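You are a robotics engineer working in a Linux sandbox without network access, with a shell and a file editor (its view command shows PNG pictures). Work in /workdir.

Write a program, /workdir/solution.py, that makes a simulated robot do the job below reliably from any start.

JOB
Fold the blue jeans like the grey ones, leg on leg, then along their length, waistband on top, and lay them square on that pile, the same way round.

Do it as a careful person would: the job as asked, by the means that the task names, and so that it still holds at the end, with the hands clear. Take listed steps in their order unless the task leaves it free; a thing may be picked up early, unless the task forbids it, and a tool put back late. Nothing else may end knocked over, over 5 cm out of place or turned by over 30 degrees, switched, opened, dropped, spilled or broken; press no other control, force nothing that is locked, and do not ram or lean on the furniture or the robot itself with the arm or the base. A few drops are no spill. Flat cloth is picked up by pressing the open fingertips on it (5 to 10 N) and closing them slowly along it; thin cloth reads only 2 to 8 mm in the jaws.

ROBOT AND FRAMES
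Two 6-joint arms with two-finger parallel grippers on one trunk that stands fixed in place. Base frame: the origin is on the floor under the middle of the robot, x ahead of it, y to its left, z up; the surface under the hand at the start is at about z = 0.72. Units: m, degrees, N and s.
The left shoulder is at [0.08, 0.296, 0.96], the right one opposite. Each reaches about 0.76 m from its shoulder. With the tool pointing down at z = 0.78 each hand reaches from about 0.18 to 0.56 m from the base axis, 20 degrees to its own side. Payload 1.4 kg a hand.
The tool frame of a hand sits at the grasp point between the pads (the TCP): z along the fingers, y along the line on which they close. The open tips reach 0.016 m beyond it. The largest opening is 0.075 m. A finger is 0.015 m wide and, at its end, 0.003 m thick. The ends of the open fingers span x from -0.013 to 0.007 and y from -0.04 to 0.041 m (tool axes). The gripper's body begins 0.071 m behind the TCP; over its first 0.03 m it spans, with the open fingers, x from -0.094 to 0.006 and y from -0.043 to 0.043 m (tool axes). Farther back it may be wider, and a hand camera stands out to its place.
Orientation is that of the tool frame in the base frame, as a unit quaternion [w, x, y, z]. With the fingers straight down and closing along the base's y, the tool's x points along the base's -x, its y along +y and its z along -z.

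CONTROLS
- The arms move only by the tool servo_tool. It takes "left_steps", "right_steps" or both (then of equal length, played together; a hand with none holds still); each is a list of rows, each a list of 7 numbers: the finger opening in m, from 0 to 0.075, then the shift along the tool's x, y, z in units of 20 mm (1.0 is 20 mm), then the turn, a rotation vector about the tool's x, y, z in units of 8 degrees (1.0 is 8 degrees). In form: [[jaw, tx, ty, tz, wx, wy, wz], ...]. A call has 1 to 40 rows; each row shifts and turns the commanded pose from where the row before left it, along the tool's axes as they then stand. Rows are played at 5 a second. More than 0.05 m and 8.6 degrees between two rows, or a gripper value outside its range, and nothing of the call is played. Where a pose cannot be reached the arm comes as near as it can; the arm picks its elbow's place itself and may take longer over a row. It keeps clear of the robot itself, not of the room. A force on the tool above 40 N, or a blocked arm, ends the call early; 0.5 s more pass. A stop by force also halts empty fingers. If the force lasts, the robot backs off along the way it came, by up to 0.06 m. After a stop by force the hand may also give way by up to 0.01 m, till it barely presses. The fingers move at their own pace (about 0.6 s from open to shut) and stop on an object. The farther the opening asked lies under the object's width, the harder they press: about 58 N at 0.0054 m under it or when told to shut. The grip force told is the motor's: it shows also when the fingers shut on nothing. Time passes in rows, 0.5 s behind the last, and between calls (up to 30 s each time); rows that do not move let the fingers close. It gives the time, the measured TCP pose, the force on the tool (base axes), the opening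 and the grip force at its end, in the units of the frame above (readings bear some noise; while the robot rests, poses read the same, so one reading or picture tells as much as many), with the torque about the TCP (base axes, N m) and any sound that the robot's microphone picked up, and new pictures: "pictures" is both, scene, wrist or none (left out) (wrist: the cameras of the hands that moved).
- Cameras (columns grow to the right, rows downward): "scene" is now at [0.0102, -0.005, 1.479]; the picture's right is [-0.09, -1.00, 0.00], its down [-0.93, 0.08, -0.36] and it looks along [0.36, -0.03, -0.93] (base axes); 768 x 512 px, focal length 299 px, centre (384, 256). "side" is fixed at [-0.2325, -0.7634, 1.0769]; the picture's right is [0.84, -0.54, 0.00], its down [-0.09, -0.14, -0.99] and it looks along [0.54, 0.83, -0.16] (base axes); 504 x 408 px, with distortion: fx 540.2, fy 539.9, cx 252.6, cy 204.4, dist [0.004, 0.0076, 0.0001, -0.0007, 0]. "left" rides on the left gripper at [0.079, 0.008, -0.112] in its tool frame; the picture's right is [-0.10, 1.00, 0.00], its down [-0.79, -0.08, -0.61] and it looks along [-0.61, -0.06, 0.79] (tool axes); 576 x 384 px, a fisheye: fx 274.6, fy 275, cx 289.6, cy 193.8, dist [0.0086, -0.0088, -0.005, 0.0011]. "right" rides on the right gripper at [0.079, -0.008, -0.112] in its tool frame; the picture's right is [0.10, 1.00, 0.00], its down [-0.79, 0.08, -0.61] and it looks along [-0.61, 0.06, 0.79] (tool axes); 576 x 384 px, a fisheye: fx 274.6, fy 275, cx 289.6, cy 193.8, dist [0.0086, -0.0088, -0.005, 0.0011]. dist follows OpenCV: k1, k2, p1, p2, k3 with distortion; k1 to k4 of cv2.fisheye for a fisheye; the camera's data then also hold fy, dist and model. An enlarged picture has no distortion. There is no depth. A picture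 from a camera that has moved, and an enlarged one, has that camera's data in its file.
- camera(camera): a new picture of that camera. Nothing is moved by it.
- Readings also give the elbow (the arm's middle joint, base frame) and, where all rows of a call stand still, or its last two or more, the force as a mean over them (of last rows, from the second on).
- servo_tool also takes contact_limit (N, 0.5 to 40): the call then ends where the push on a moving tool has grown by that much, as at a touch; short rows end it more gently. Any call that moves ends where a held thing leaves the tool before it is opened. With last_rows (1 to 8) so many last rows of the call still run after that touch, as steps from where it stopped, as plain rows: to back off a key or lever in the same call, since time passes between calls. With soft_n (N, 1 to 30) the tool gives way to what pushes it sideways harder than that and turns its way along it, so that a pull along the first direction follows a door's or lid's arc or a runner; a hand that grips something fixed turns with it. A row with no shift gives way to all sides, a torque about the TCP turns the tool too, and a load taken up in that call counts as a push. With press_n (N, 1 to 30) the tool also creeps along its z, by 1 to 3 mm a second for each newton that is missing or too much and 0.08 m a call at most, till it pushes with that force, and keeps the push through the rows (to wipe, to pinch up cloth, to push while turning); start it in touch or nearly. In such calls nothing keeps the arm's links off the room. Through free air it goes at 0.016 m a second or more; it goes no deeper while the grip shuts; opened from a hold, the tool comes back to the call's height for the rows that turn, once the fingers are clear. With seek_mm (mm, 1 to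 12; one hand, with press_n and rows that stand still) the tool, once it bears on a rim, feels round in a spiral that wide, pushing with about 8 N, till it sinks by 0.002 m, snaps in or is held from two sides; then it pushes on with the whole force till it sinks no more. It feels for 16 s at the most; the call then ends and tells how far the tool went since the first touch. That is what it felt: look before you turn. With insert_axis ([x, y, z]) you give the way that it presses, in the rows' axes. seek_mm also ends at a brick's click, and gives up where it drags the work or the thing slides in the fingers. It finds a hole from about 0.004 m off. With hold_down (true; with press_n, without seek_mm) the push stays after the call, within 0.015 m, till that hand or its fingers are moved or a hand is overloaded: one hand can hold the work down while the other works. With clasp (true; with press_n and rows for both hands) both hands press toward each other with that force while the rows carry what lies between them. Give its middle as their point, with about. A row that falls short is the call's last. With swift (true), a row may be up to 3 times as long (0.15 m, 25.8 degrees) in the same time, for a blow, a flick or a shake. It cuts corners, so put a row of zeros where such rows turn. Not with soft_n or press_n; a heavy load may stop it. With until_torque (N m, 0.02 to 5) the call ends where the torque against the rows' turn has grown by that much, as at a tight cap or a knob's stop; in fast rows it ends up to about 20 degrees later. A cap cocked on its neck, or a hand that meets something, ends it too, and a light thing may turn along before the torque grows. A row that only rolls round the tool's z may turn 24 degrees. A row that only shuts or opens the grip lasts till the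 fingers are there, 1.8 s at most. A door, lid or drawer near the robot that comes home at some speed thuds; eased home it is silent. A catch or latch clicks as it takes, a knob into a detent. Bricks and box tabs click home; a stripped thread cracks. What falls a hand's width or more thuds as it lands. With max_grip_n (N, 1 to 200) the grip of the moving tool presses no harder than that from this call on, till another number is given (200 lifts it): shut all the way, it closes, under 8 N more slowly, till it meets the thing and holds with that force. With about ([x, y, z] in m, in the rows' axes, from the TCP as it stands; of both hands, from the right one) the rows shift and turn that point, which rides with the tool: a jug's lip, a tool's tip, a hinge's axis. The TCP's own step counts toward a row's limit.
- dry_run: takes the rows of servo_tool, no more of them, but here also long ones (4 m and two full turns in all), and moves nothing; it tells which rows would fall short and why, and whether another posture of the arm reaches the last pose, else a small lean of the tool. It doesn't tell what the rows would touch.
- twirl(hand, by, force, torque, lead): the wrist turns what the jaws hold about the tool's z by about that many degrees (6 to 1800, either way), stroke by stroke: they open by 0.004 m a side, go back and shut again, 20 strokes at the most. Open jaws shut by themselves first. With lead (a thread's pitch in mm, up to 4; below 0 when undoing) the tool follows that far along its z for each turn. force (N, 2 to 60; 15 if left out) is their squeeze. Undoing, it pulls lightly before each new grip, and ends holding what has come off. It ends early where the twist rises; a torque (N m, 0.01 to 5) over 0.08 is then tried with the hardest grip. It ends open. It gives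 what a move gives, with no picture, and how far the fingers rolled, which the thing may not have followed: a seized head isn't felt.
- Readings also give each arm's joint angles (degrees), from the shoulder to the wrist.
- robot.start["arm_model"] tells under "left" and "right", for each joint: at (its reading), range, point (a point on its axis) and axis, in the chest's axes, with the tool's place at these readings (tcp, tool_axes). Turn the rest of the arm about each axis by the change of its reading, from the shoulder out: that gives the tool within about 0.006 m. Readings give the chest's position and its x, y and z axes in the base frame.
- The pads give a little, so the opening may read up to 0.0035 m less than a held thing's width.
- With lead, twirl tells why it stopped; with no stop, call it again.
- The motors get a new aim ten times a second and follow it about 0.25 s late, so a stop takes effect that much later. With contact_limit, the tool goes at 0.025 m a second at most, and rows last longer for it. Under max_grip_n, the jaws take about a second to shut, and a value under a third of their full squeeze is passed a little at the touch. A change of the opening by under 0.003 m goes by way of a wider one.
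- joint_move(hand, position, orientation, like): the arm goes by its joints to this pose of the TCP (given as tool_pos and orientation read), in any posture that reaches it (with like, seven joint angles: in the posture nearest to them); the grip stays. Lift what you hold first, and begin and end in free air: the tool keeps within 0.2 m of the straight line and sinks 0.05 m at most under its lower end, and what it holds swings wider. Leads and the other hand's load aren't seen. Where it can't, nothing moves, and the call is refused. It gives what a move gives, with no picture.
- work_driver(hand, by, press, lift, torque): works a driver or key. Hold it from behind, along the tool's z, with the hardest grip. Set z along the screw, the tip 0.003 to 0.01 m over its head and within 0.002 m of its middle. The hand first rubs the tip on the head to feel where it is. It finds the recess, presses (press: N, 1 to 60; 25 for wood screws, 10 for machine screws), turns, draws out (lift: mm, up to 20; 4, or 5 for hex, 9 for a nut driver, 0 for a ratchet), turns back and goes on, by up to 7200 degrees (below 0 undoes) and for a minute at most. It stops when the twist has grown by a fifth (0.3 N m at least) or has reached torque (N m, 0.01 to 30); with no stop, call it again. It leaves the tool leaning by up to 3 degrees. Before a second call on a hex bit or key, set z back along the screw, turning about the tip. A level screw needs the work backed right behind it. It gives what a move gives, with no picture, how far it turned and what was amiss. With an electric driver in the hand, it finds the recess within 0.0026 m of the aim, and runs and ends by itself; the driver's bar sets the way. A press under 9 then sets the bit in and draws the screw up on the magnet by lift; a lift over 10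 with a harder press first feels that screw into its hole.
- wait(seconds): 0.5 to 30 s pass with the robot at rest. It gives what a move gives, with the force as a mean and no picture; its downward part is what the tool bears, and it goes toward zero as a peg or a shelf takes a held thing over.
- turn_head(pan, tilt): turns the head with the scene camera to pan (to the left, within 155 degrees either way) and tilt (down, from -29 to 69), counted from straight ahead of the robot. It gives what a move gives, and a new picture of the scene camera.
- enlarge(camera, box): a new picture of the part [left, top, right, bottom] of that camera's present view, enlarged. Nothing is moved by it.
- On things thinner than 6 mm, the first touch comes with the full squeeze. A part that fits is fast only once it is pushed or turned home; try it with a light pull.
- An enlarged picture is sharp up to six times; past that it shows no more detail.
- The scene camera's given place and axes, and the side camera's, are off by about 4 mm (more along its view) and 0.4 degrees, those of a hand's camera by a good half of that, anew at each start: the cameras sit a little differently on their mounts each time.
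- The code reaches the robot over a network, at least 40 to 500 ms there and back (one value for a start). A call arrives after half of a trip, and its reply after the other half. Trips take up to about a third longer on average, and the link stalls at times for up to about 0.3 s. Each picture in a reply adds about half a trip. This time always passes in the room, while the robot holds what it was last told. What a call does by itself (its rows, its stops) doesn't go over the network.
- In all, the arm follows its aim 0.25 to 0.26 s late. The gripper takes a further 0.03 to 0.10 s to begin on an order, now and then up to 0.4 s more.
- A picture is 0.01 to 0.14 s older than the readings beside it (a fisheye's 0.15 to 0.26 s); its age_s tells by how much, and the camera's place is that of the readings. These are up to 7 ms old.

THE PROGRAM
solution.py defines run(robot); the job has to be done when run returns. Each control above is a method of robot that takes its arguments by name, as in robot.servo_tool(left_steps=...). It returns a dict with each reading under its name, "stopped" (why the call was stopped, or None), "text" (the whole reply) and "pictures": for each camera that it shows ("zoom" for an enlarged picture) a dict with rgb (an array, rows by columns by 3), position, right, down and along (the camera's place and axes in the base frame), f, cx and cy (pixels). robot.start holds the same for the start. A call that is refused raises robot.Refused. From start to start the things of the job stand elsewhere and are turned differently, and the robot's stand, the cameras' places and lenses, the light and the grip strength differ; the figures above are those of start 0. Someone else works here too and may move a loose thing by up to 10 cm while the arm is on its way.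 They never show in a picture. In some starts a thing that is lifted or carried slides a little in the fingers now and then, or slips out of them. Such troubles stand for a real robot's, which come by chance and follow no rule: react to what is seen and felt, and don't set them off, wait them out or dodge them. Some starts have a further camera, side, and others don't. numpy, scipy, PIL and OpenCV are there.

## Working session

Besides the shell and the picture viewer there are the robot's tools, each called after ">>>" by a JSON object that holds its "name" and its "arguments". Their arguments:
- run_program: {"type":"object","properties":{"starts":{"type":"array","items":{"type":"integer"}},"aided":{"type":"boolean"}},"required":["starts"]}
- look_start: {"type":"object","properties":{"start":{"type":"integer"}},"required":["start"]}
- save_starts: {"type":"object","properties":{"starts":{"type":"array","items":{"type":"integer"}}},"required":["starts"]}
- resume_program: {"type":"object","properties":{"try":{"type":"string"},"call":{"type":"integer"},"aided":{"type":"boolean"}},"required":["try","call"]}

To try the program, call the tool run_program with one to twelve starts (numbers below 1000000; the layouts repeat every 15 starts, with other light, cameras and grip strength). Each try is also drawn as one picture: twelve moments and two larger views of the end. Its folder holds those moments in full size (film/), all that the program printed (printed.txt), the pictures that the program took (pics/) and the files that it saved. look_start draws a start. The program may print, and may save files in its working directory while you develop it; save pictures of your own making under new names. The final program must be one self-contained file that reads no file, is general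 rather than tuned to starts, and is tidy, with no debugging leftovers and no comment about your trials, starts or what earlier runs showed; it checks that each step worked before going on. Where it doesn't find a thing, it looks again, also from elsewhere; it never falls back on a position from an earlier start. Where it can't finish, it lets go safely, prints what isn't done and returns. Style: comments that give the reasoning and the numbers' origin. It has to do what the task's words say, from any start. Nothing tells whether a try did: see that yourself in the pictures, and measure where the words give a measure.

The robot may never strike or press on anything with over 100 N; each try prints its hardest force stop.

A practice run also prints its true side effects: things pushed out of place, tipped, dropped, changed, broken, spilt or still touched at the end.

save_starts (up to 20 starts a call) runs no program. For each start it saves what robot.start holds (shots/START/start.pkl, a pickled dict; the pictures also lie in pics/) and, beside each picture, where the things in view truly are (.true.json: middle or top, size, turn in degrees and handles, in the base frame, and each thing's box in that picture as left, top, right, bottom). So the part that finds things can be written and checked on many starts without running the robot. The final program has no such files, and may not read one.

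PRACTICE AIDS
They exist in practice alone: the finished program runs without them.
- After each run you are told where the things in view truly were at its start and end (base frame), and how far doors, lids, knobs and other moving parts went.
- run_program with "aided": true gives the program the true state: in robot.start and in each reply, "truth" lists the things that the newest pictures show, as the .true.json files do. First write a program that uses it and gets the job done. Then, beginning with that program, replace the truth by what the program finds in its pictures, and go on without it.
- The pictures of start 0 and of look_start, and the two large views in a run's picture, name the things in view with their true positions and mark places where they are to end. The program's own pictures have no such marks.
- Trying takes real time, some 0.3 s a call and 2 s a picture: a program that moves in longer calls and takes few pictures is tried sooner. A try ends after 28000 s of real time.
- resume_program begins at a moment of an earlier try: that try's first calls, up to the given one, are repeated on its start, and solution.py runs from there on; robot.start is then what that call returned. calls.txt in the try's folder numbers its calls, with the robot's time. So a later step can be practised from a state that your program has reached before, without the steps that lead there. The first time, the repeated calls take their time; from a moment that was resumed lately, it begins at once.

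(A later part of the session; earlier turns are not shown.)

```bash
cd /workdir/dev; cat f2.py
```

```text
# ------------------------------------------------------------------------------------------ seeing

# Pictures are resampled on a level map of everything within the arms' reach.
CELL = 0.002
GRID = np.stack(np.meshgrid(np.arange(0.1, 0.9, CELL), np.arange(-1.0, 0.8, CELL), [0.0], indexing="ij"), -1)[:, :, 0]

# Colours are told by their tint, log(blue / red), which shading doesn't change. A colour cast adds
# the same to all tints, so they are counted from the wood's: grey cloth lies 0.74 above it, blue
# denim 1.0. The wood itself lies near -0.7, under any cast well below WOODY.
WOODY = -0.3
NOT_WOOD = 0.4
BLUE = 0.87

# Pan and tilt: first the view that holds both the jeans and the pile, then views to either side.
GAZES = ((-5, 60), (-25, 55), (20, 55), (-45, 45), (0, 42))


def project(picture, points):
    rays = np.asarray(points, float) - picture["position"]
    x, y, z = (rays @ np.asarray(picture[axis]) for axis in ("right", "down", "along"))
    if picture.get("model") == "fisheye":
        radius = np.hypot(x, y) + 1e-12
        angle = np.arctan2(radius, z)
        scale = angle * np.polyval([*picture["dist"][::-1], 1], angle ** 2) / radius
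    else:
        scale = 1 / np.maximum(z, 1e-6)
    return np.stack([picture["cx"] + picture["f"] * x * scale,
                     picture["cy"] + picture.get("fy", picture["f"]) * y * scale], -1)


def tint_at(picture, points, weights=(-1, 0, 1)):
    """The tint (or another mix of log colours) at a 2-D array of points; NaN outside the picture."""
    logs = np.log(cv2.GaussianBlur(picture["rgb"].astype(np.float32), (0, 0), 0.7) + 3)  # 3: grain
    pixels = project(picture, points).astype(np.float32) - 0.5
    return cv2.remap(logs @ np.float32(weights), pixels[..., 0], pixels[..., 1], cv2.INTER_LINEAR,
                     borderValue=float("nan"))


def median(values):
    return np.median(values) if values.size else np.nan


def morphed(mask, how, radius):
    disc = cv2.getStructuringElement(cv2.MORPH_ELLIPSE, (2 * round(radius / CELL) + 1,) * 2)
    return cv2.morphologyEx(mask.astype(np.uint8), how, disc) > 0


def grown(mask, radius):
    return morphed(mask, cv2.MORPH_DILATE, radius)


def patches(mask, radius):
    """The mask's connected parts, largest first, without what is thinner than twice the radius."""
    count, labels = cv2.connectedComponents(morphed(mask, cv2.MORPH_OPEN, radius).astype(np.uint8), connectivity=4)
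    return (labels == i + 1 for i in np.argsort(-np.bincount(labels.ravel(), minlength=count)[1:]))


def largest(mask, radius):
    return next(patches(mask, radius), np.zeros_like(mask))


def area_of(mask):
    return mask.sum() * CELL ** 2


class View:
    """A scene picture mapped at the height z, and the blue jeans in it."""

    def __init__(self, picture, z=TABLE + 0.008):
        self.picture = picture
        self.tint = tint_at(picture, GRID + up(z))
        self.wood = median(self.tint[self.tint < WOODY - 0.15])
        core = largest(self.tint > self.wood + BLUE, 0.006)
        self.denim = median(self.tint[core])
        # A blurred edge lies where the tint is halfway between those of its two sides.
        self.blue = largest(grown(core, 0.008) & (self.tint > (self.wood + self.denim) / 2), 0.002)

    def jeans(self):
        """This view if it holds the whole of the jeans, which even folded cover over 0.02 m2."""
        cut_off = np.isnan(self.tint[grown(self.blue, 0.01)]).any()
        return self if area_of(self.blue) > 0.02 and not cut_off else None


def search(rig, finder, what):
    """What finder makes of a view; if that is nothing, the head looks from its other angles."""
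    for gaze in GAZES:
        found = finder(View(rig.picture(gaze)))
        if found:
            return found
    raise Stuck(what + " can't be found")


def look(rig, hands=HANDS):
    rig.park(hands)
    return search(rig, View.jeans, "the blue jeans")


class Outline:
    """The jeans' outline in their own axes: s along them, from the waist; t across, away from the robot."""

    def __init__(self, mask, head):
        if not mask.any():
            raise Again("the jeans are hidden")
        self.mask, self.head, self.area = mask, head, area_of(mask)
        self.S, self.T = heading(head), heading(head + 90)
        self.s, self.t = GRID[mask] @ self.S, GRID[mask] @ self.T
        self.start, self.end = np.percentile(self.s, [0.15, 99.85])  # without stray cells
        self.length = self.end - self.start

    def at(self, s, t, z=0.0):
        return s * self.S + t * self.T + up(TABLE + z)

    def across(self, s, half=0.005):
        """The near and the far edge at s."""
        away = np.abs(self.s - s)
        return np.percentile(self.t[away < away.min() + half], [0.5, 99.5])

    def along(self, t):
        """The two ends at t."""
        away = np.abs(self.t - t)
        return np.percentile(self.s[away < away.min() + 0.008], [0.2, 99.8])

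    def edges(self, first, last):
        """Places s between two shares of the length, and the near and the far edge at each."""
        places = self.start + self.length * np.linspace(first, last, 18)
        return (places, *np.transpose([self.across(s) for s in places]))

    def aligned(self, first, last, far_share=0.0):
        """The outline with s along that part of its near edge; with far_share 0.5, along its middle."""
        outline = self
        for _ in range(2):
            places, near, far = outline.edges(first, last)
            slope = np.polyfit(places, near + far_share * (far - near), 1)[0]
            outline = Outline(self.mask, outline.head + np.degrees(slope))
        return outline


def spread_outline(mask):
    """Jeans that lie spread out are symmetric about their long axis; s runs to the robot's right."""
    longest = np.linalg.eigh(np.cov(GRID[mask][:, :2].T))[1][:, 1]
    return Outline(mask, bearing(-longest * np.sign(longest[1]))).aligned(0.04, 0.96, 0.5)


def legs_outline(mask, head):
    """Below the hips, which take up the first third, the outer seam is straight."""
    return Outline(mask, head).aligned(0.45, 0.95)


def edge_error(picture, point, way):
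    """By how much the cloth's edge lies beyond a point, going the way out; 5 cm either way at most."""
    steps, sideways = np.arange(-0.05, 0.05, 0.0005), np.linspace(-0.006, 0.006, 9)
    tint = tint_at(picture, point + steps[:, None, None] * way + sideways[:, None] * np.cross(up(1), way))
    wood = np.mean(tint < WOODY, axis=1) > 0.5
    return steps[np.argmin(np.cumsum(wood) - np.cumsum(~wood))]  # the cut that sorts the fewest wrongly


def stitching(picture, origin, along, across, depth):
    """For each mm of depth from origin, going across: how plainly a stitched line runs along there.

    The thread is orange, so its tint lies below that of the denim within 15 mm. A line has to run
    over most of 7 cm, at a slant of up to 20 degrees; it counts as seen from STITCHED up.
    """
    run, steps = np.arange(-0.035, 0.035, 0.001), np.arange(-0.02, depth + 0.02, 0.001)
    tint = np.nan_to_num(tint_at(picture, origin + run[:, None, None] * along + steps[:, None] * across), nan=-1)
    ground = cv2.medianBlur(np.clip((tint + 1) * 100, 0, 255).astype(np.uint8), 15) / 100 - 1
    thread = np.clip(ground - tint, 0, 0.2) * (ground > 0.05)
    lines = [np.median([np.roll(row, -round(1000 * d * slant)) for row, d in zip(thread, run)], axis=0)
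             for slant in np.arange(-0.35, 0.36, 0.025)]
    return np.max(lines, axis=0)[20:-20]


STITCHED = 0.033  # about half of what a line shows in an enlarged picture; plain denim shows none


def outer_seam(picture, jeans, s, depth):
    """A point on the near edge at s from the waist, and how far inside it the top leg's seam lies."""
    run = np.linspace(-0.035, 0.025, 7)
    slope, near = np.polyfit(run, [jeans.across(jeans.start + s + d)[0] for d in run], 1)
    edge = jeans.at(jeans.start + s, near, 0.012)
    lines = stitching(picture, edge, jeans.S + slope * jeans.T, jeans.T, depth)
    log('  seam %.2f: %d mm, %d' % (s, lines.argmax(), 1000 * lines.max()))  #D
    return edge, 0.001 * lines.argmax() * (lines.max() > STITCHED)


def waistband_seen(picture, end, head):
    """Whether a waistband lies on top at this end of a bundle: three stitched lines, 14 mm apart."""
    scores = []
    for side in (-0.03, 0, 0.03):
        origin = end + heading(head + 90) * side + heading(head) * 0.02
        lines = stitching(picture, origin, heading(head + 90), -heading(head), 0.13)
        loose = cv2.dilate(lines[None], np.ones((1, 7)))[0]  # creases and slopes change the spacing
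        scores.append(np.min([loose[:-28], lines[14:-14], loose[28:]], axis=0).max())
    log('  band', np.array(scores))  #D
    return max(scores) > STITCHED / 2  # the weakest of the three lines counts


class Pile:
    """The grey pile: its top's middle, its length, and the heading toward its waistband."""

    HEIGHT = 0.054  # two pairs in thirds, of twelve layers each

    def __init__(self, picture, mask, tint):
        # The mask holds the pile's sides too. A cell of the top has its foot within the mask as well.
        camera = np.asarray(picture["position"])
        feet = camera + (GRID - camera) * (TABLE + self.HEIGHT - camera[2]) / (TABLE - camera[2])
        cells = ((feet - GRID[0, 0]) / CELL).astype(np.float32)
        top = mask & (cv2.remap(mask.astype(np.uint8), cells[..., 1], cells[..., 0], cv2.INTER_NEAREST) > 0)
        self.mask, self.points, self.tint = mask, GRID[top], np.median(tint[top])
        centre, sides, angle = cv2.minAreaRect(self.points[:, :2].astype(np.float32))
        self.centre = vec(*centre, 0)
        self.length = max(sides) + 0.022  # the two rounded ends, which that test cuts off
        head = (angle + 90 * (sides[0] < sides[1]) + 90) % 180 - 90
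        # The waistband's orange stitching makes its end, the last 4 cm, the less blue one.
        along, across = (GRID - self.centre) @ heading(head), (GRID - self.centre) @ heading(head + 90)
        bands = [(np.abs(sign * along - max(sides) / 2 + 0.022) < 0.016) & (np.abs(across) < 0.04) for sign in (1, -1)]
        ahead, behind = (np.percentile(tint[band], 25) for band in bands)
        self.head = head if ahead < behind else head - 180
        log('pile', self.centre, self.head, self.length, [ahead, behind])  #D

    @classmethod
    def find(cls, view):
        """A grey patch of about a quarter of the jeans' area, with wood along most of its rim."""
        points = GRID + up(TABLE + cls.HEIGHT)
        tint, green = tint_at(view.picture, points), tint_at(view.picture, points, (-1, 2, -1))
        wood = tint < view.wood + NOT_WOOD - 0.1
        grey = (tint > view.wood + NOT_WOOD) & (green < median(green[wood]) + 0.12)  # not the green desk
        best, best_share = None, 0.5
        for mask in patches(grey, 0.008):
            if area_of(mask) < 0.025:
                break
            rim = grown(mask, 0.014) & ~grown(mask, 0.004)
            fits = area_of(mask) < 0.09 and np.median(tint[mask]) < view.wood + BLUE
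            if fits and wood[rim].mean() > best_share and not np.isnan(tint[rim]).any():
                best, best_share = mask, wood[rim].mean()
        return None if best is None else cls(view.picture, best, tint)

    def follow(self, picture):
        """Whether the pile has been moved, which shows as wood where it stood; if so, follow it.

        The arm and its load hide much of the pile, so its old outline is fitted to the wood alone:
        as little as possible inside it, as much as possible along its rim.
        """
        view = View(picture, TABLE + self.HEIGHT)
        wood = view.tint < view.wood + NOT_WOOD - 0.1
        bared = wood[~grown(~self.mask, 0.008)].mean()
        log('  bared', bared)  #D
        if bared < 0.005:
            return False
        half, sway = round(0.22 / CELL), round(0.12 / CELL)  # it may have gone 10 cm either way
        row, column = (self.centre - GRID[0, 0])[:2] / CELL
        pattern = np.float32(grown(self.mask, 0.014)) - 4 * np.float32(self.mask)
        pattern = cv2.getRectSubPix(pattern, (2 * half + 1,) * 2, (column, row))
        around = cv2.getRectSubPix(np.float32(wood), (2 * (half + sway) + 1,) * 2, (column, row))
        fits = []
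        for turn in range(-30, 31, 2):
            matrix = cv2.getRotationMatrix2D((half, half), turn, 1)
            scores = cv2.matchTemplate(around, cv2.warpAffine(pattern, matrix, pattern.shape), cv2.TM_CCORR)
            fits.append((scores.max(), turn, *np.unravel_index(scores.argmax(), scores.shape)))
        _, turn, i, j = max(fits)
        matrix = cv2.getRotationMatrix2D((column, row), turn, 1) + [[0, 0, j - sway], [0, 0, i - sway]]
        self.mask = cv2.warpAffine(np.uint8(self.mask), matrix, self.mask.shape[::-1]) > 0
        self.centre, self.head = self.centre + vec(i - sway, j - sway, 0) * CELL, self.head + turn
        log('  MOVED', self.centre, self.head)  #D
        return True

    def misfit(self, picture, length, width):
        """How far the middle of a bundle of this size lies off the pile's, and by what it is turned.

        Only its left edge and its near end are measured: the arm may hide the rest.
        """
        view = View(picture, TABLE + self.HEIGHT + 0.014)  # half the bundle's height
        blue = largest(view.blue & (view.tint > (self.tint + view.denim) / 2), 0.004)
        if area_of(blue) < length * width / 5:
            raise Again("the jeans are not to be seen on the pile")
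        bundle = Outline(blue, self.head)
        run = np.linspace(0.035, 0.16, 11)  # past the rounded corner and short of the hand
        slope, left = np.polyfit(run - length / 2, [bundle.across(bundle.start + d, 0.003)[1] for d in run], 1)
        near = bundle.along(left - slope * length / 2 - 0.02)[0] + slope * (width / 2 - 0.02)
        return level(bundle.at(near + length / 2, left - width / 2)) - self.centre, np.degrees(np.arctan(slope))
```

```bash
cd /workdir/dev; cat f3.py
```

```text
# ---------------------------------------------------------------------------------------- gripping

class Grip:
    """One hand's plan to pick up cloth at an edge.

    The inner fingertip is set down at hold, the outer one an opening further along the way out.
    edges lists (point, way out, tolerance) for the cloth's edges that the hand is set by.
    axes(tip, rolled) gives the tool's axes at a place, with rolled applied to them.
    Unrolled, both fingers close along the cloth and pinch up a pleat. Rolled, it is a scoop: the
    inner finger stays on the cloth, and the outer one slides over the table, under all its layers.
    A good grip's width lies between least and most; moves shift the place after each bad one.
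    """

    def __init__(self, hold, way, opening, axes, edges, least, moves, most=JAW, roll=0, force=5, squeeze=5, bulge=0):
        self.hold, self.way, self.opening, self.axes, self.edges = hold, way, opening, axes, edges
        self.least, self.most, self.moves, self.roll, self.bulge = least, most, moves, roll, bulge
        self.force, self.squeeze = force, squeeze  # pushes on the cloth, before and while closing
        self.shift = np.zeros(3)  # what the hand's camera has added to the planned place
        self.offset = np.zeros(3)  # where the arm's readings put a point, less the scene camera's place
        self.trim, self.misses = 0.0, 0
        self.set, self.held = None, None  # the axes it was set down with; its pose once shut

    def centre(self, shut=0.0):
        """The planned point between the fingertips when they have closed by this share."""
        half = self.opening / 2 * (1 - shut if self.roll else 1)
        return self.hold + half * (self.way * np.cos(np.radians(self.roll)) + up(np.sin(np.radians(self.roll))))

    def rolled(self, axes, degrees):
        return turned(axes, np.cross(up(1), self.way), degrees)

    def correct(self, reply, h, tip, axes, first):
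        """Correct the place by the hand's picture and the roll by its torque. True if both were right."""
        drift = tip - self.centre()
        # A leaning finger touches with its heel, 7 mm from its middle, and the edge beside it bulges.
        touch = drift if self.roll else drift + 0.007 * axes[:, 0] + up(self.bulge)
        errors = [edge_error(reply["pictures"][h], point + touch, way) for point, way, _ in self.edges]
        log('  settle', h[0], errors, 'F', reply[h + '_force'], 'trim %.1f' % self.trim)  #D
        if self.misses and not self.roll:
            errors[0] = min(errors[0], 0)  # a missed pleat has pushed the edge out; don't follow it
        fix = sum(error * way for error, (_, way, _) in zip(errors, self.edges))
        self.offset = level(drift + fix)
        # The wrist is up to 6 degrees off its reading. A pleat needs both fingers to bear alike (no
        # torque), a scoop the inner one (0.1 N m). One finger alone gives about 0.2 N m.
        torque = np.dot(reply[h + "_ft_torque"], np.cross(self.way, up(1)))
        trim = 12 * (max(0, 0.1 - torque) if self.roll else -torque)
        self.trim = np.clip(self.trim + trim, -7, 7)
        self.set = self.rolled(self.set, trim / 2)
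        placed = all(abs(error) < tolerance for error, (_, _, tolerance) in zip(errors, self.edges))
        return (None if placed and (abs(trim) < 1.5 or not first) else fix)

    def after_miss(self, width):
        """Try a little elsewhere, and harder if too little was caught; ask less from the third miss on."""
        move = self.moves[self.misses]
        self.misses += 1
        self.hold = self.hold + move
        self.edges = [(point + move - way * (move @ way), way, tolerance) for point, way, tolerance in self.edges]
        if width < self.least:
            self.force = min(self.force + 1, 6.5)  # friction adds up to 3 N: within the task's 10 N
            self.squeeze = self.squeeze if self.roll else self.force
        if self.misses >= 3:
            self.least, self.most = max(0.002, 0.7 * self.least), self.most + 0.001


def set_down(rig, grips):
    """Press the open fingers on the cloth, and move them till the hands' cameras show them in place.

    Camera and fingers are rigid together, so this takes out the errors of the arm's readings and of
    the scene camera, and follows cloth that has been moved a little since it was seen.
    """
    for attempt in range(4):
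        places = {h: grip.centre() + grip.shift for h, grip in grips.items()}
        for h, grip in grips.items():
            grip.set = grip.axes(places[h], lambda axes: grip.rolled(axes, grip.roll + grip.trim))
            rig.hand[h].jaw = grip.opening
        rig.go({h: [(places[h] + up(0.04), grips[h].set)] for h in grips}, step=0.014 if attempt else 0.035)
        heights, shares = (0.025, 0.014, 0.006, 0, 0, 0, 0), vec(0, 0, 0, 0, 0.6, 1, 1)
        paths = {h: [(places[h] + up(z), grips[h].set) for z in heights] for h in grips}
        if not rig.play(paths, pushes={h: shares * grips[h].force for h in grips}, pictures="wrist"):
            if attempt == 3:
                raise Again("the fingers can't be set down")
            for grip in grips.values():
                grip.shift += up(0.003)
            continue
        fixes = {h: grip.correct(rig.reply, h, *rig.hand[h].read(rig.reply), not attempt) for h, grip in grips.items()}
        grips = {h: grip for h, grip in grips.items() if fixes[h] is not None}
        if not grips or attempt == 3:
            return
        for h, grip in grips.items():  # most of the way, since the edge gives a little under the finger
            grip.shift += 0.8 * fixes[h] * min(1, 0.03 / (np.linalg.norm(fixes[h]) + 1e-6))
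            if np.linalg.norm(grip.shift) > 0.055:  # more than arm and camera can be off together
                raise Again("the cloth is not where it was seen")


def shut_and_lift(rig, grips):
    """Close at 3 cm a second and lift by 2 cm. A 0.3 mm tremble keeps the joints from sticking."""
    count = int(np.ceil(max(grip.opening for grip in grips.values()) / 0.006))
    shares = np.r_[np.arange(1, count + 1) / count, 1, 1]
    paths = {h: [(grip.centre(share) + grip.shift + up(0.0003 * (k % 2)), grip.set) for k, share in enumerate(shares)]
             for h, grip in grips.items()}
    rig.play(paths, {h: grip.opening * (1 - shares) for h, grip in grips.items()},
             {h: [grip.squeeze] * len(shares) for h, grip in grips.items()})
    for h, grip in grips.items():
        grip.held = paths[h][-1][0]
    rig.go({h: [(grip.held + up(0.02), grip.set)] for h, grip in grips.items()}, step=0.008, rest=1)


def pick_up(rig, grips):
    """Take the cloth with each hand. The opening tells how many layers it has: about 1 mm each."""
    rig.unpark(grips)
    while True:
        set_down(rig, grips)
        shut_and_lift(rig, grips)
        log('  w', list(grips), [rig.width(h) for h in grips], 't', rig.reply['time'])  #D
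        grips = {h: grip for h, grip in grips.items() if not grip.least <= rig.width(h) <= grip.most}
        if not grips:
            return
        log('  MISS', list(grips))  #D
        for h, grip in grips.items():
            if grip.misses == len(grip.moves):
                raise Again("the fingers get no good grip on the cloth")
            grip.after_miss(rig.width(h))
        rig.open(grips)


def end_scoop(rig, h, jeans, t, sign, depth, opening, moves, flip=None, **options):
    """A scoop at t under the jeans' start (sign -1) or end (+1), that far in; moves as (deeper, along t)."""
    way, yaw = sign * jeans.S, jeans.head + 90
    edge = jeans.at(jeans.along(t)[int(sign > 0)], t, 0.003)

    def axes(tip, rolled):  # a lean along the edge keeps the fingers square to it
        return rig.arm[h].reach(tip, rolled(downward(yaw + (flip or 0))), yaw if flip is None else None)[0]

    return Grip(edge - depth * way, way, opening, axes, [(edge, way, 0.005)],
                moves=[side * jeans.T - deeper * way for deeper, side in moves], force=4, **options)


def release(rig, poses, ahead, opening, nudge):
    """Open, go on ahead by nudge, which rolls out the edge that the grip had turned back, and rise."""
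    count = max(1, int(np.ceil(nudge / 0.012)))
    steps = [(0.0005, 0), (0.001, 0), (0.0015, 0)]  # all but still while the fingers part
    steps += [(nudge * share, 0.003 * share) for share in np.arange(1, count + 1) / count]
    steps += [(nudge + 0.004, z) for z in (0.015, 0.04, 0.07)]
    jaws = [opening / 2] + [opening] * (len(steps) - 2) + [max(opening, 0.05)]
    rig.play({h: [(tip + ahead * on + up(z), axes) for on, z in steps] for h, (tip, axes) in poses.items()},
             {h: jaws for h in poses})


def attempt(step, rig, *args, hands=HANDS):
    """Do a step. If it goes wrong, let go; the look that follows decides what is left to do."""
    try:
        step(rig, *args)
        return True
    except Again as reason:
        print("Looking again:", reason)
        log('AGAIN', step.__name__, reason)  #D
        rig.let_go(hands)
        return False


# -------------------------------------------------------------------------------- step 1: leg on leg

def seam_pleat(rig, h, jeans):
    """A pleat on the far outer seam: the left hand's just below the waistband, the right's at the hem."""
    sign = -SIDE[h]  # along s, toward this hand's end
    t = jeans.across(jeans.start + 0.02 if h == "left" else jeans.end - 0.025)[1] - 0.025
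    end = jeans.along(t)[int(sign > 0)]
    yaw = jeans.head + 90
    if h == "left":  # 8 cm from the end both fingers are off the stiff waistband; the seam flares here
        s = end + 0.08
        yaw += np.degrees(np.arctan2(jeans.across(s + 0.02)[1] - jeans.across(s - 0.02)[1], 0.04))
        edge = jeans.at(s, jeans.across(s)[1], 0.003)
    else:  # 3.6 cm from the end the outer finger is 1 cm inside the hem
        s = end - 0.036
        edge = jeans.at(s, jeans.across(s - 0.01)[1], 0.003)
    out, way, opening = heading(yaw), heading(yaw - 90 * sign), 0.05

    def axes(tip, rolled):  # leaning out, for the far seam lies beyond an upright hand's reach
        return rolled(rig.arm[h].reach(tip, leaned(downward(yaw), 20, yaw), yaw, 24)[0])

    # One finger's width inside the seam, a pleat takes the leg's front and back, over 2.8 mm. Less
    # is its front alone, or the seam slipping off: then go further in and away from the end.
    moves = [-a * out - b * way for a, b in ((0.003, 0.006), (0.003, 0.006), (-0.004, -0.008), (0.006, 0.006))]
    edges = [(edge, out, 0.004), (jeans.at(end, t, 0.003), sign * jeans.S, 0.008)]
    return Grip(edge - 0.016 * out - way * opening / 2, way, opening, axes, edges, 0.0028, moves,
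                bulge=0.006 if h == "left" else 0.003)


def fold_legs(rig, jeans):
    """Take the far leg's outer seam and carry it over the jeans' middle line onto the near one."""
    middle = np.median(np.mean(jeans.edges(0.04, 0.96)[1:], axis=0))
    grips = {h: seam_pleat(rig, h, jeans) for h in HANDS}
    # Where each hand holds: along s, less the half of its pleat that the seam between them loses,
    # and from the middle line, to 1 cm inside the seam.
    place = {h: grip.edges[0][0] @ jeans.S + SIDE[h] * grip.opening / 2 for h, grip in grips.items()}
    span = {h: grip.edges[0][0] @ jeans.T - middle - 0.01 for h, grip in grips.items()}
    pick_up(rig, grips)

    def spot(h, t, z, outward=0.0):
        return jeans.at(place[h] - SIDE[h] * outward, middle + t, z) + grips[h].offset

    # Pinching may have dragged the jeans away from the robot: the near edge tells by how much.
    now = Outline(View(rig.picture()).blue, jeans.head)
    dragged = {h: np.clip(np.median([now.across(s)[0] - jeans.across(s)[0] for s in jeans.start + vec(*places)]), -0.03, 0.05)
               for h, places in (("left", (0.07, 0.1, 0.13)), ("right", (0.5, 0.56, 0.62)))}
    log('  off', grips['left'].offset, grips['right'].offset, 'drift', dragged['left'], dragged['right'])  #D
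    # The seam lands ahead of the fingers by what they hold and by the cloth that rises to them, and
    # it is drawn taut only afterwards. x = 0.232 is as near as the fingers get to the platform.
    draw = 0.018
    land = {h: min(span[h] - ahead - dragged[h], spot(h, 0, 0)[0] - draw - 0.232)
            for h, ahead in (("left", 0.05), ("right", 0.038))}

    def axes(h, tip, share):
        """On the way, each hand turns 45 degrees and leans inward, which twists the seam over with it.

        Till the platform is near it also leans further out, so that the seam hangs ahead of it.
        """
        start = grips[h].set
        lean = np.degrees(np.arcsin(start[0, 2]))
        final = leaned(downward(jeans.head + 90 - 45 * SIDE[h]), 20, -90 * SIDE[h])
        between = blend(leaned(start, -lean, 0), final, min(1, 1.3 * share))
        room = np.clip((tip[0] - 0.27) / 0.0025, 0, 45)
        return rig.arm[h].reach(tip, leaned(between, min(room, lean + 30 * share), 0), 0)[0]

    # The waist is one piece with the near half, so the left hand keeps to a slightly slack circle
    # about the middle line. The leg is free below the crotch: the right hand goes lower and 4 cm
    # inward, which keeps the leg from being pulled off the table between the two hands.
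    ways = {"left": [(spot("left", span["left"] - 0.02, 0.045, 0.01), grips["left"].set)],
            "right": [(spot("right", span["right"] - 0.022, 0.06, -0.04), grips["right"].set)]}
    arc = ((45, 0.61, 0.098), (70, 0.31, 0.115), (92, 0, 0.106), (110, -0.35, 0.089), (130, -0.65, 0.064), (152, -0.9, 0.038))
    for share, (angle, part, z) in zip(np.arange(1, 7) / 6, arc):
        radius = (span["left"] - 0.012) * (1 - share) + land["left"] * share
        tips = {"left": spot("left", radius * np.cos(np.radians(angle)), 0.003 + 0.95 * radius * np.sin(np.radians(angle)), 0.005),
                "right": spot("right", part * (span if part > 0 else land)["right"], z, -0.04)}
        for h in HANDS:
            ways[h].append((tips[h], axes(h, tips[h], share)))
    final = {h: axes(h, spot(h, -land[h] - draw, 0.01), 1) for h in HANDS}
    for h, outward in (("left", 0.005), ("right", -0.04)):
        ways[h].append((spot(h, -land[h], 0.02, outward), final[h]))
    try:
        rig.carry({h: way[:2] for h, way in ways.items()}, step=0.025, rest=1)
        rig.carry({h: way[2:] for h, way in ways.items()}, step=0.025, rest=1)
    except Again:
        # Short of the top of the arc a dropped end falls back, so lay the other one back beside it.
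        back = {h: [pose for pose in way[::-1] if (pose[0] - rig.tip(h)) @ jeans.T > 0] + [(grips[h].held + up(0.005), grips[h].set)]
                for h, way in ways.items() if rig.holds(h) and rig.tip(h) @ jeans.T > middle - 0.04}
        for h, way in back.items():
            rig.go({h: way}, step=0.025)
        if back or not any(map(rig.holds, HANDS)):
            raise
    # Low over the near leg: stretch the seam between the hands, draw the leg taut, and set it down.
    for t, z, outward in ((0, 0.02, 0.013), (draw, 0.02, 0.013), (draw, 0.012, 0)):
        poses = {h: (spot(h, -land[h] - t, z, outward), final[h]) for h in HANDS}
        rig.go({h: [poses[h]] for h in HANDS}, step=0.008, rest=int(outward > 0))
    release(rig, poses, -jeans.T, 0.04, 0)


def turned_back_edges(picture, jeans):
    """For each hand: where the top leg's seam lies over 4.5 cm inside the near edge, and by how much.

    It is sought at the hip, the thigh and the calf, to 2 cm short of the other seams there.
    """
    found = {}
    for h, s, depth in (("left", 0.27, 0.14), ("left", 0.075, 0.115), ("right", 0.53, 0.11)):
        edge, inside = outer_seam(picture, jeans, s, depth)
        if inside > 0.045:
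            found.setdefault(h, (edge, inside))
    return found


def stroke_out(rig, edges, way):
    """Set nearly shut fingers just behind a turned-back edge and open them toward it.

    Rolled by 12 degrees, one finger pins the leg with 3 N while the other sweeps up and turns the
    edge over. An edge wider than the opening is pushed on from there, with the pin lifted.
    """
    roll, count, paths, jaws = 12, 6, {}, {}
    slant = way * np.cos(np.radians(roll)) + up(np.sin(np.radians(roll)))
    for h, (edge, inside) in edges.items():
        stroke = inside + 0.014  # from a finger's width behind the seam
        start = level(edge - way * stroke) + up(TABLE + 0.005)
        axes = leaned(downward(bearing(-way) - 90 * SIDE[h]), roll, bearing(way))
        axes = rig.arm[h].reach(start + way * 0.03, axes, -90 * SIDE[h])[0]
        widest, further = min(JAW, stroke + 0.005), max(0, stroke - JAW - 0.012)
        jaws[h] = [0.005] * 4 + list(np.linspace(0.005, widest, count + 1)) + [widest] * 5
        heights = [0.025, 0.012, 0.004] + [0] * (count + 3) + [0.006, 0.008, 0.025, 0.045]
        shares = [0] * (count + 6) + [0.3, 0.8, 1, 1]
        paths[h] = [(start + slant * jaw / 2 + way * further * share + up(z), axes)
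                    for jaw, z, share in zip(jaws[h], heights, shares)]
        rig.hand[h].jaw = 0.005
    rig.unpark(edges)
    rig.go({h: [(path[0][0] + up(0.02), path[0][1])] for h, path in paths.items()})
    rig.play(paths, jaws, {h: [0, 0, 0, 1.5] + [3] * (count + 2) + [0] * 4 for h in edges})


def leg_on_leg(rig):
    """Returns the outline of the jeans with one leg on the other."""
    spread = jeans = spread_outline(look(rig).blue)
    waist, hems = (np.ptp(spread.across(s)) for s in (spread.start + 0.03, spread.end - 0.03))
    if waist > hems:  # spread legs stand wider than the waist
        raise Stuck("the jeans don't lie with their waist to the left")
    for _ in range(TRIES):
        attempt(fold_legs, rig, jeans)
        view = look(rig)
        if area_of(view.blue) < 0.85 * spread.area:
            break
        jeans = spread_outline(view.blue)
    jeans = legs_outline(view.blue, spread.head)
    log('strip', jeans.length, jeans.area, jeans.head, [np.ptp(jeans.across(jeans.start+s)) for s in (0.03,0.1,0.2,0.3,0.45,0.68)])  #D
    if jeans.area > 0.65 * spread.area or jeans.length < 0.9 * spread.length:  # half, and the gap's cloth
        raise Stuck("the legs don't lie on each other")
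    for _ in range(TRIES):
        edges = turned_back_edges(rig.enlarge(view), jeans)
        if not edges:
            break
        stroke_out(rig, edges, -jeans.T)
        view = look(rig)
        jeans = legs_outline(view.blue, jeans.head)
        log('strip', jeans.length, jeans.area, jeans.head, [np.ptp(jeans.across(jeans.start+s)) for s in (0.03,0.1,0.2,0.3,0.45,0.68)])  #D
    return jeans
```

```bash
cd /workdir/dev; cat f4.py
```

```text
# ------------------------------------------------------------------------ step 2: along their length

# Shares of the radius along and up: a half circle, 12 % low, so that the cloth stays slack.
ARCH = ((0.1, 0.3), (0.4, 0.65), (0.8, 0.88), (1.2, 0.85), (1.55, 0.62), (1.8, 0.35), (2.0, 0.0))


def swing(rig, h, start, goal, yaw, hover=0.0):
    """Poses that fold an end over. The fingers lead by 15 degrees going up and trail coming down."""
    radius, ahead = np.linalg.norm(level(goal - start)) / 2, bearing(goal - start)
    way = []
    for along, height in ARCH:
        tip = start + (goal - start) * along / 2 + up(max(height * radius, hover * (along > 1)))
        toward = ahead if h == "left" and along > 1 else None  # stretching across, it leans square to the fold
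        way.append(rig.arm[h].pose(tip, leaned(downward(yaw), 15 * (1 - along), ahead), toward, 50))
    return way


def fold_hems(rig, legs, shorten):
    """Scoop up both hems, four layers and over 3 mm, and fold them in to shorten the jeans so much."""
    depth = 0.035
    grip = end_scoop(rig, "right", legs, legs.across(legs.end - 0.03).mean(), 1, depth, 0.055,
                     ((0, 0.015), (0, -0.03), (0.005, 0.015), (0, 0.02)), least=0.003, roll=12, squeeze=2.5)
    pick_up(rig, {"right": grip})
    # The grip travels twice its distance from the fold, whose bend takes up 18 mm more.
    goal = grip.held - legs.S * 2 * (shorten - depth + 0.018) + up(0.012)
    way = swing(rig, "right", grip.held, goal, legs.head + 90)
    rig.carry({"right": way}, step=0.025, rest=1)
    release(rig, {"right": way[-1]}, -legs.S, 0.03, 0.03)


def wrist_plan(rig, end, head, pile):
    """For a bundle with this end and heading: (degrees missing, half turn or none) for the right wrist.

    The wrist has to take the bundle's end and to turn it to the pile's heading within its range.
    """
    arm, plans = rig.arm["right"], []
    for flip in (0, 180):
        scoop = turned(downward(head + 90 + flip), heading(head + 90), 20)
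        taking = arm.reach(end - heading(head) * 0.04 + up(0.01), scoop, most=24)[1]
        hanging = pile.centre - heading(pile.head) * pile.length / 2 + up(TABLE + pile.length)
        laying = arm.reach(hanging, downward(pile.head + 90 + flip), pile.head, elbow=Arm.ELBOW)[1]
        plans.append((max(taking, laying), flip))
    return min(plans)


def near_line(legs):
    return np.median(legs.edges(0.55, 0.95)[1])


def fold_length(rig, jeans, pile):
    """Fold the hems in till the jeans are twice as long as the pile, then the waist over them.

    The left hand holds the waistband throughout, so it can draw the jeans along the table: away
    from the pile, and to where both hands reach what they have to.
    """
    # Rolled steeply and pressing lightly, the outer finger gets under the stiff band. Its four layers
    # are 4 to 8.5 mm; more means that it has buckled in the jaws, and another place may do better.
    grip = end_scoop(rig, "left", jeans, jeans.across(jeans.start + 0.025).mean() + 0.005, -1, 0.05, 0.07,
                     ((0, 0.025), (0, -0.05), (0, 0.037), (0, -0.025)), least=0.004, most=0.0085, roll=22, squeeze=2)
    pick_up(rig, {"left": grip})
    t = grip.hold @ jeans.T
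    inside = t - near_line(jeans) - 0.005  # the band is to land as far from the near edge as it lies now
    legs, pulled = jeans, 0.0

    def pull(distance):
        """Draw the jeans waist first. 1 cm takes up the slack; long pulls veer out, along the arm's reach."""
        nonlocal legs, pulled
        pulled += distance
        tip = grip.held - jeans.S * (pulled + 0.01) + jeans.T * 0.14 * distance * (distance > 0.1) + up(0.02)
        rig.carry({"left": [rig.arm["left"].pose(tip, grip.set, jeans.head + 180, 50)]}, step=0.02, rest=1)
        legs = legs_outline(look(rig, ["right"]).blue, legs.head)

    def landing():
        """The grip comes down 28 mm short of the hems' fold; the band reaches on to it."""
        near = near_line(legs)
        return legs.at(legs.along(near + 0.09)[1] - 0.028, near + inside, 0.025)

    hem = jeans.at(jeans.end, jeans.across(jeans.end - 0.03).mean())
    beside, beyond = (pile.points - hem) @ jeans.T, (pile.points - hem) @ jeans.S
    room = beyond[(beside > -0.03) & (beside < 0.075)].min(initial=1)
    if room < 0.065:  # the rolled hand needs that much between the hems and the pile
        pull(0.08 - room)
    for tries in range(TRIES + 1):
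        extra = legs.end - jeans.at(jeans.start - pulled, t) @ legs.S - (2 * pile.length + 0.005)
        log('  extra %.3f head %.1f room %.3f' % (extra, legs.head, room))  #D
        if extra < 0.07:  # under twice the grip's depth there is nothing to fold
            break
        if tries == TRIES:
            raise Stuck("the hems can't be folded in")
        attempt(fold_hems, rig, legs, extra, hands=["right"])
        legs = legs_outline(look(rig, ["right"]).blue, legs.head)

    # The shortest pull after which the left hand reaches the landing and the right wrist lacks 15
    # degrees at most, which the soft bundle forgives. Past 0.36 m the hems would leave its reach.
    plans = []
    for distance in np.arange(0, 0.36 - pulled, 0.025):
        tip = landing() - legs.S * distance
        if not rig.arm["left"].reach(tip + legs.S * 0.02, downward(legs.head + 90), legs.head, 26, 50)[1]:
            end = tip + legs.S * 0.028 - legs.T * 0.025 - up(0.025)
            plans.append((max(wrist_plan(rig, end, legs.head, pile)[0], 15), distance))
            if plans[-1][0] == 15:
                break
    distance = min(plans, default=(0, 0.36 - pulled))[1]
    log('  pull %.3f' % distance, str(np.round(plans, 2).tolist()))  #D
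    if distance:
        pull(distance)
    yaw = legs.head + 90
    way = swing(rig, "left", rig.hand["left"].aim[0] - up(0.02), landing(), yaw, 0.02)
    way.append(rig.arm["left"].pose(landing(), leaned(downward(yaw), -5, legs.head), legs.head, 50))
    rig.carry({"left": way}, step=0.025, rest=2)
    release(rig, {"left": way[-1]}, legs.S, 0.04, 0.02)


def checked_bundle(rig, view, head, pile):
    """The outline of the folded jeans, if they are of the pile's size and the waistband is on top."""
    bundle = Outline(view.blue, head).aligned(0.15, 0.85)
    width = np.ptp(bundle.t)
    log('bundle', bundle.length, bundle.area, width, bundle.head)  #D
    if abs(bundle.length - pile.length) > pile.length / 3 or width > pile.length:
        raise Stuck("the folded jeans are not of the pile's size")
    end = bundle.at(bundle.end, bundle.across(bundle.end - 0.05).mean(), 0.025)
    waistband_seen(rig.enlarge(view), end, bundle.head)
    return bundle


def in_thirds(rig, jeans, pile):
    """Returns the outline of the bundle; s runs toward its waistband."""
    for _ in range(TRIES):
        attempt(fold_length, rig, jeans, pile)
        view = look(rig)
        if Outline(view.blue, jeans.head).length < 1.5 * pile.length:
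            break
        jeans = legs_outline(view.blue, jeans.head)
    return checked_bundle(rig, view, jeans.head, pile)


# ----------------------------------------------------------------------------- step 3: onto the pile

def lay_on_pile(rig, bundle, pile):
    """Scoop the bundle at its waistband, let it hang, swing it over the pile and drape it there."""
    arm = rig.arm["right"]
    near, far = np.median(bundle.edges(0.15, 0.6)[1:], axis=1)
    t = (near + far) / 2 - 0.008  # under its weight's middle: the outer seams are the thicker side
    length = bundle.along(t)[1] - bundle.start
    flip = wrist_plan(rig, bundle.at(bundle.start + length, t), bundle.head, pile)[1]
    # Twelve layers read over 10.5 mm; less has left out the waistband, so go deeper.
    grip = end_scoop(rig, "right", bundle, t, 1, 0.058, JAW, ((0.007, 0), (0, 0.012), (0, -0.024), (0, 0.012)), flip,
                     least=0.0105, roll=20, squeeze=2.5)
    pick_up(rig, {"right": grip})
    hang = grip.hold @ bundle.S - bundle.start
    aside = grip.hold @ bundle.T - (near + far) / 2
    log('  near far', near, far, 'flip', flip, 'hang', hang, 'aside', aside)  #D

    def holding(tip, yaw, lean, toward=None):
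        return arm.pose(tip, leaned(downward(yaw + flip), lean, yaw + 90), toward, elbow=Arm.ELBOW + 1)

    def draping(centre, head):
        """From hanging over the pile's near end, up to its far end, as the cloth lays itself down.

        The bundle's foot is combed 2 cm along the pile first, so that it can't tuck under, and the
        grip ends 2 cm past its place, for the bend that stays between it and the pile.
        """
        last = centre + heading(head) * (hang - length / 2 + 0.02) + heading(head + 90) * aside
        steps = ((1.0, 1.15), (0.98, 0.93), (0.7, 0.85), (0.42, 0.62), (0.18, 0.33), (0, 0))
        return [holding(last - heading(head) * back * (hang + 0.02) + up(TABLE + Pile.HEIGHT + 0.012 + high * hang),
                        head + 90, 0, pile.head) for back, high in steps]

    def target():
        """The hanging hips pull the cloth 5 mm to the right, and a flipped hand twists it 4 degrees left."""
        return pile.centre + heading(pile.head + 90) * 0.005, pile.head - 4 * flip / 180

    def polar(tip, axes):
        return vec(np.linalg.norm(level(tip) - arm.foot), arm.azimuth(tip), tip[2], yaw_and_lean(axes, arm.azimuth(tip))[0])

    # Rise over the bundle, so that it peels off the table instead of being dragged.
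    way = [holding(grip.held - bundle.S * back * hang + up(z), bundle.head + 90, 15, bundle.head + 180 if flip else None)
           for back, z in ((0.05, 0.04), (0.2, 0.55 * hang), (0.25, hang), (0.1, hang + 0.05))]
    rig.carry({"right": way}, step=0.022)
    # Swing about the arm's foot, drawn in to 0.36 m, where the hand can stand upright at this height.
    centre, head = target()
    down = draping(centre, head)
    first, last = polar(*way[-1]), polar(*down[0])
    way = []
    for share in np.arange(1, 6) / 6:
        radius, azimuth, z, yaw = first + (last - first) * share
        radius = min(radius, 0.36 + (first[0] - 0.36) * (1 - share) ** 3)
        way.append(holding(arm.foot + heading(azimuth) * radius + up(z + (last[2] - z) * share), yaw - flip, 15 * (1 - share)))
    rig.carry({"right": way + down[:1]}, step=0.022, rest=5, pictures="scene")  # a second for the swaying
    if pile.follow(rig.reply["pictures"]["scene"]):
        centre, head = target()
        down = draping(centre, head)
        rig.carry({"right": down[:1]}, step=0.015, rest=4)

    # Measure while still holding on. If it lies over 2 cm or 8 degrees off, lift it and lay it again,
    # making up for most of the error; far larger figures come from a hidden edge, not from the cloth.
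    for tries_left in reversed(range(TRIES)):
        rig.carry({"right": down[1:]}, step=0.02, rest=2, pictures="scene")
        off, skew = pile.misfit(rig.reply["pictures"]["scene"], length, far - near)
        log('  misfit', off, skew, 't', rig.reply['time'])  #D
        distance = np.linalg.norm(off)
        if not tries_left or (distance < 0.02 and abs(skew) < 8) or distance > 0.07 or abs(skew) > 25:
            break
        centre, head = centre - 0.8 * off, head - 0.7 * skew
        rig.carry({"right": down[-2::-1]}, step=0.022)
        down = draping(centre, head)
        rig.carry({"right": down[:1]}, step=0.015, rest=4)

    # Open while going on: the outer finger slides out from under the band, the inner one smooths it.
    tip, axes = down[-1]
    steps = ((0.005, 0), (0.012, 0), (0.02, 0), (0.028, 0.002), (0.032, 0.01), (0.034, 0.035), (0.034, 0.07), (0.034, 0.1))
    rig.play({"right": [(tip + heading(head) * on + up(z), axes) for on, z in steps]},
             {"right": [min(JAW, 0.015 * (k + 1)) for k in range(len(steps))]})


def onto_pile(rig, bundle):
    """Lay the bundle on the pile as it stands now, and measure the result with the hands clear."""
    width = np.median(np.ptp(bundle.edges(0.15, 0.6)[1:], axis=0))
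    for _ in range(TRIES):
        pile = search(rig, Pile.find, "the grey pile")
        attempt(lay_on_pile, rig, bundle, pile)
        view = look(rig)
        if view.blue[pile.mask].mean() > 0.3:
            break
        bundle = checked_bundle(rig, view, bundle.head, pile)
    else:
        raise Stuck("the folded jeans can't be carried")
    off, skew = pile.misfit(view.picture, bundle.length, width)
    log('final', off, skew)  #D
    if np.linalg.norm(off) > 0.04 or abs(skew) > 15:
        raise Stuck("they lie %.0f mm and %.0f degrees off the pile" % (1000 * np.linalg.norm(off), abs(skew)))
    end = pile.centre + off + heading(pile.head + skew) * bundle.length / 2 + up(TABLE + Pile.HEIGHT + 0.025)
    waistband_seen(rig.enlarge(view), end, pile.head + skew)
    print("Done: the jeans lie on the pile, %.0f mm and %.0f degrees off it." % (1000 * np.linalg.norm(off), abs(skew)))


def run(robot):
    rig = Rig(robot)
    left_to_do = ["folding leg on leg", "folding along their length", "laying them square on the pile"]
    try:
        rig.park()
        search(rig, Pile.find, "the grey pile")  # no use folding without the pattern to fold to
        jeans = leg_on_leg(rig)
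        left_to_do.pop(0)
        bundle = in_thirds(rig, jeans, search(rig, Pile.find, "the grey pile"))
        left_to_do.pop(0)
        onto_pile(rig, bundle)
    except (Again, Stuck, robot.Refused) as reason:
        print("Not done: %s. Reason: %s." % (", ".join(left_to_do), reason))
        log('GAVE UP', reason)  #D
        for hand in rig.hand.values():
            hand.restart(rig.reply)
        rig.let_go()
```

```bash
cd /workdir/dev; cat lg.sh; bash lg.sh 037 | cut -c1-200 | head -250
```

```text
for d in ../runs/$1_*; do echo -n "== ${d##*start} "; grep -E "MISS|  w |strip|seam|bundle|band|misfit|final|GAVE|AGAIN|TEXT|MOVED|pull|flip" $d/log.txt | sed -E "s/\[\[.*//; s/ t [0-9.]+$//; s/'//g; s/^strip ([0-9.]+ [0-9.]+).*/strip \1/; s/near far .* flip/flip/; s/ hang.*//; s/ +/ /g; s/ 0\. \]/]/; s/left/L/; s/right/R/; s/seam [0-9.]+: //; s/ mm, /:/" | tr '\n' ';'; echo; done
== 240  w [L, R] [0.0032 0.0042];strip 0.7208 0.11; 5:17; 11:33; 6:30; w [L] [0.0038]; MISS [L]; w [L] [0.0048]; w [R] [0.0036]; pull 0.075 ;bundle 0.2613 0.0479 0.1893 -93.9088; band [0.0181 0.0347 0
== 241  w [L, R] [0.0021 0.0036]; MISS [L]; w [L] [0.005];strip 0.7236 0.1159; 74:1; 104:1; 6:70; w [L] [0.0053]; w [R] [0.0049]; pull 0.075 ;bundle 0.2816 0.0513 0.1979 -90.4947; band [0.0954 0.0732 
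== 242  w [L, R] [0.0067 0.0052];strip 0.7202 0.1144; 53:93; 50:30; 25:109;strip 0.7209 0.1142; 54:94; 50:32; 24:104;strip 0.722 0.114; 54:87; 53:30; 25:112;strip 0.7226 0.1138; w [L] [0.0047]; w [R] 
== 243  w [L, R] [0.0057 0.0078];strip 0.7103 0.1087; 23:88; 29:51; 20:140; w [L] [0.0061]; w [R] [0.0028]; MISS [R]; w [R] [0.0045]; pull 0.125 ;bundle 0.2675 0.0486 0.191 -93.2667; band [0.0248 0.00
== 244  w [L, R] [0.0024 0.0069]; MISS [L]; w [L] [0.0026]; MISS [L]; w [L] [0.0057];strip 0.7166 0.1051; 51:75; 107:18; 28:88;strip 0.7204 0.105; 40:97; 112:24; 26:83; w [L] [0.0085]; w [R] [0.0025];
== 245  w [L, R] [0.002 0.0035]; MISS [L]; w [L] [0.0044];strip 0.7182 0.115; 46:95; 46:24; 24:138;strip 0.7192 0.1151; 47:95; 48:28; 24:133;strip 0.7192 0.1151; 47:97; 46:34; 24:135;strip 0.7202 0.11
== 246  w [L, R] [0.0036 0.0027]; MISS [R]; w [R] [0.0059];strip 0.7162 0.107; 11:75; 7:27; 12:135; w [L] [0.006]; w [R] [0.0025]; MISS [R]; w [R] [0.0061]; pull 0.150 ;bundle 0.2694 0.048 0.1878 -94.
== 247  w [L, R] [0.0016 0.0057]; MISS [L]; w [L] [0.002]; MISS [L]; w [L] [0.0052];strip 0.7136 0.1062; 106:11; 77:3; 16:74; w [L] [0.0059]; w [R] [0.0068]; pull 0.000 ;bundle 0.2624 0.0412 0.1751 -9
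== 248  w [L, R] [0.0021 0.0077]; MISS [L]; w [L] [0.005];strip 0.7236 0.1092; 13:76; 91:1; 8:56; w [L] [0.0065]; w [R] [0.0049]; pull 0.000 ;bundle 0.2651 0.0463 0.1829 -96.0208; band [0.0681 0.0461 
== 251  w [L, R] [0.0027 0.0043]; MISS [L]; w [L] [0.0043];strip 0.7068 0.1014; 114:84; 93:53; 48:112;strip 0.7031 0.1031; 135:77; 93:70; 3:20;strip 0.7018 0.1153; 117:5; 114:3; 2:4; w [L] [0.0044]; w
== 253  w [L, R] [0.0028 0.0021]; MISS [R]; w [R] [0.0042];strip 0.7159 0.1091; 19:82; 23:54; 18:116; w [L] [0.006]; w [R] [0.0024]; MISS [R]; w [R] [0.0036]; pull 0.075 ;bundle 0.2801 0.048 0.1807 -9
== 254  w [L, R] [0.0032 0.0031];strip 0.7179 0.1168; 3:4; 110:2; 4:26; w [L] [0.0048]; w [R] [0.0031]; pull 0.250 ;bundle 0.2727 0.0529 0.2098 -88.5015; band [0.0272 0.1087 0.0111]; w [R] [0.013]; fl
```

```bash
cd /workdir/dev; cat fin.py; cat bun.py; cat util.py; ls ../runs | tail -15
```

```text
# fin.py run : the last zoom of each start at pile height, with the true pile outline
from util import *
import sys,re
T={0:(.358,-.507,-88),1:(.349,-.503,-76),2:(.398,-.686,-96),3:(.408,-.523,-92),4:(.423,-.393,-100),5:(.375,-.574,-112),6:(.413,-.549,-87),7:(.364,-.58,-100),8:(.506,-.446,-105),9:(.381,-.554,-91),10:(.405,-.505,-108),11:(.466,-.465,-111),12:(.393,-.493,-94),13:(.382,-.49,-81),14:(.394,-.619,-93)}
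ims=[]; res=0.0011
for d in sorted(glob.glob(f'/workdir/runs/{sys.argv[1]}_*'),key=lambda d:int(re.findall(r'start(\d+)',d)[0])):
    k=int(re.findall(r'start(\d+)',d)[0]); p=load(sorted(glob.glob(d+'/pics/*zoom.png'))[-1])
    l=[l for l in open(d+'/log.txt') if l.startswith('pile')][-1]; v=[float(x) for x in re.findall(r'-?\d+\.\d*',l)]; c=v[:2]; h=np.radians(v[3])
    a=topdown(p,c[0]-0.2,c[0]+0.2,c[1]-0.19,c[1]+0.19,0.795,res,grid=0)[:362,:344]
    a=np.clip(a*(115/np.median(a[a>0])),0,255).astype(np.uint8)
    D=np.array([np.cos(h),np.sin(h)]); N=np.array([-D[1],D[0]])
    for u,w in ((1,1),(1,-1),(-1,-1),(-1,1)):
        q=u*0.132*D+w*0.1*N; cv2.circle(a,(int((0.19-q[1])/res),int((0.2-q[0])/res)),3,(255,255,0),-1)
    cv2.putText(a,str(k),(4,22),0,0.7,(255,255,255),2); ims.append(np.pad(a,((0,2),(0,2),(0,0))))
while len(ims)%4: ims.append(ims[0]*0)
Image.fromarray(np.vstack([np.hstack(ims[i:i+4]) for i in range(0,len(ims),4)])).save('/workdir/pics/m.png')
# bun.py run : the last-but-one zoom (bundle on the table) of each start
from util import *
import sys,re
ims=[]; res=0.0011
for d in sorted(glob.glob(f'/workdir/runs/{sys.argv[1]}_*'),key=lambda d:int(re.findall(r'start(\d+)',d)[0])):
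    k=int(re.findall(r'start(\d+)',d)[0]); p=load(sorted(glob.glob(d+'/pics/*zoom.png'))[int(sys.argv[2]) if len(sys.argv)>2 else -2]); z=0.745
    b=blueness(p['rgb']); w=np.median(b[b<-0.45]); v,u=np.nonzero(cv2.erode((b>w+0.87).astype(np.uint8),np.ones((7,7))))
    r=p['along']+np.outer((u-p['cx'])/p['f'],p['right'])+np.outer((v-p['cy'])/p['f'],p['down'])
    q=p['position']+r*((z-p['position'][2])/r[:,2:]); c=np.percentile(q,[0.5,99.5],axis=0).mean(0)
    a=topdown(p,c[0]-0.15,c[0]+0.15,c[1]-0.19,c[1]+0.19,z,res,grid=0)[:270,:344]
    a=np.clip(a*(125/np.median(a[a>0])),0,255).astype(np.uint8)
    cv2.putText(a,str(k),(4,22),0,0.7,(255,255,255),2); ims.append(np.pad(a,((0,2),(0,2),(0,0))))
while len(ims)%4: ims.append(ims[0]*0)
Image.fromarray(np.vstack([np.hstack(ims[i:i+4]) for i in range(0,len(ims),4)])).save('/workdir/pics/m.png')
from base import *
import json,glob
from PIL import Image
np.set_printoptions(precision=4,suppress=True,linewidth=200)
def load(f):
    f=f.replace('.png','')
    d=json.load(open(f+'.json'))
    for k in ('position','right','down','along'): d[k]=np.array(d[k])
    d['rgb']=np.array(Image.open(f+'.png').convert('RGB'))
    return d
def topdown(pic,x0,x1,y0,y1,z,res=0.001,grid=0.05):
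    X,Y=np.meshgrid(np.arange(x1,x0,-res),np.arange(y1,y0,-res),indexing='ij')
    uv=project(pic,np.stack([X,Y,np.full_like(X,z)],-1)).astype(np.float32)-0.5
    im=cv2.remap(pic['rgb'],uv[...,0],uv[...,1],cv2.INTER_CUBIC)
    if grid:
        for x in np.arange(np.ceil(x0/grid)*grid,x1,grid):
            for y in np.arange(np.ceil(y0/grid)*grid,y1,grid):
                cv2.circle(im,(int(round((y1-y)/res)),int(round((x1-x)/res))),1,(255,255,0),-1)
        for x in np.arange(np.ceil(x0/0.1)*0.1,x1,0.1): cv2.putText(im,'%.1f'%x,(0,int((x1-x)/res)+4),0,0.4,(255,255,0))
        for y in np.arange(np.ceil(y0/0.1)*0.1,y1,0.1): cv2.putText(im,'%.1f'%y,(int((y1-y)/res)-12,12),0,0.4,(255,255,0))
    return im
036_start235
036_start236
036_start239
037_start240
037_start241
037_start242
037_start243
037_start244
037_start245
037_start246
037_start247
037_start248
037_start251
037_start253
037_start254
```

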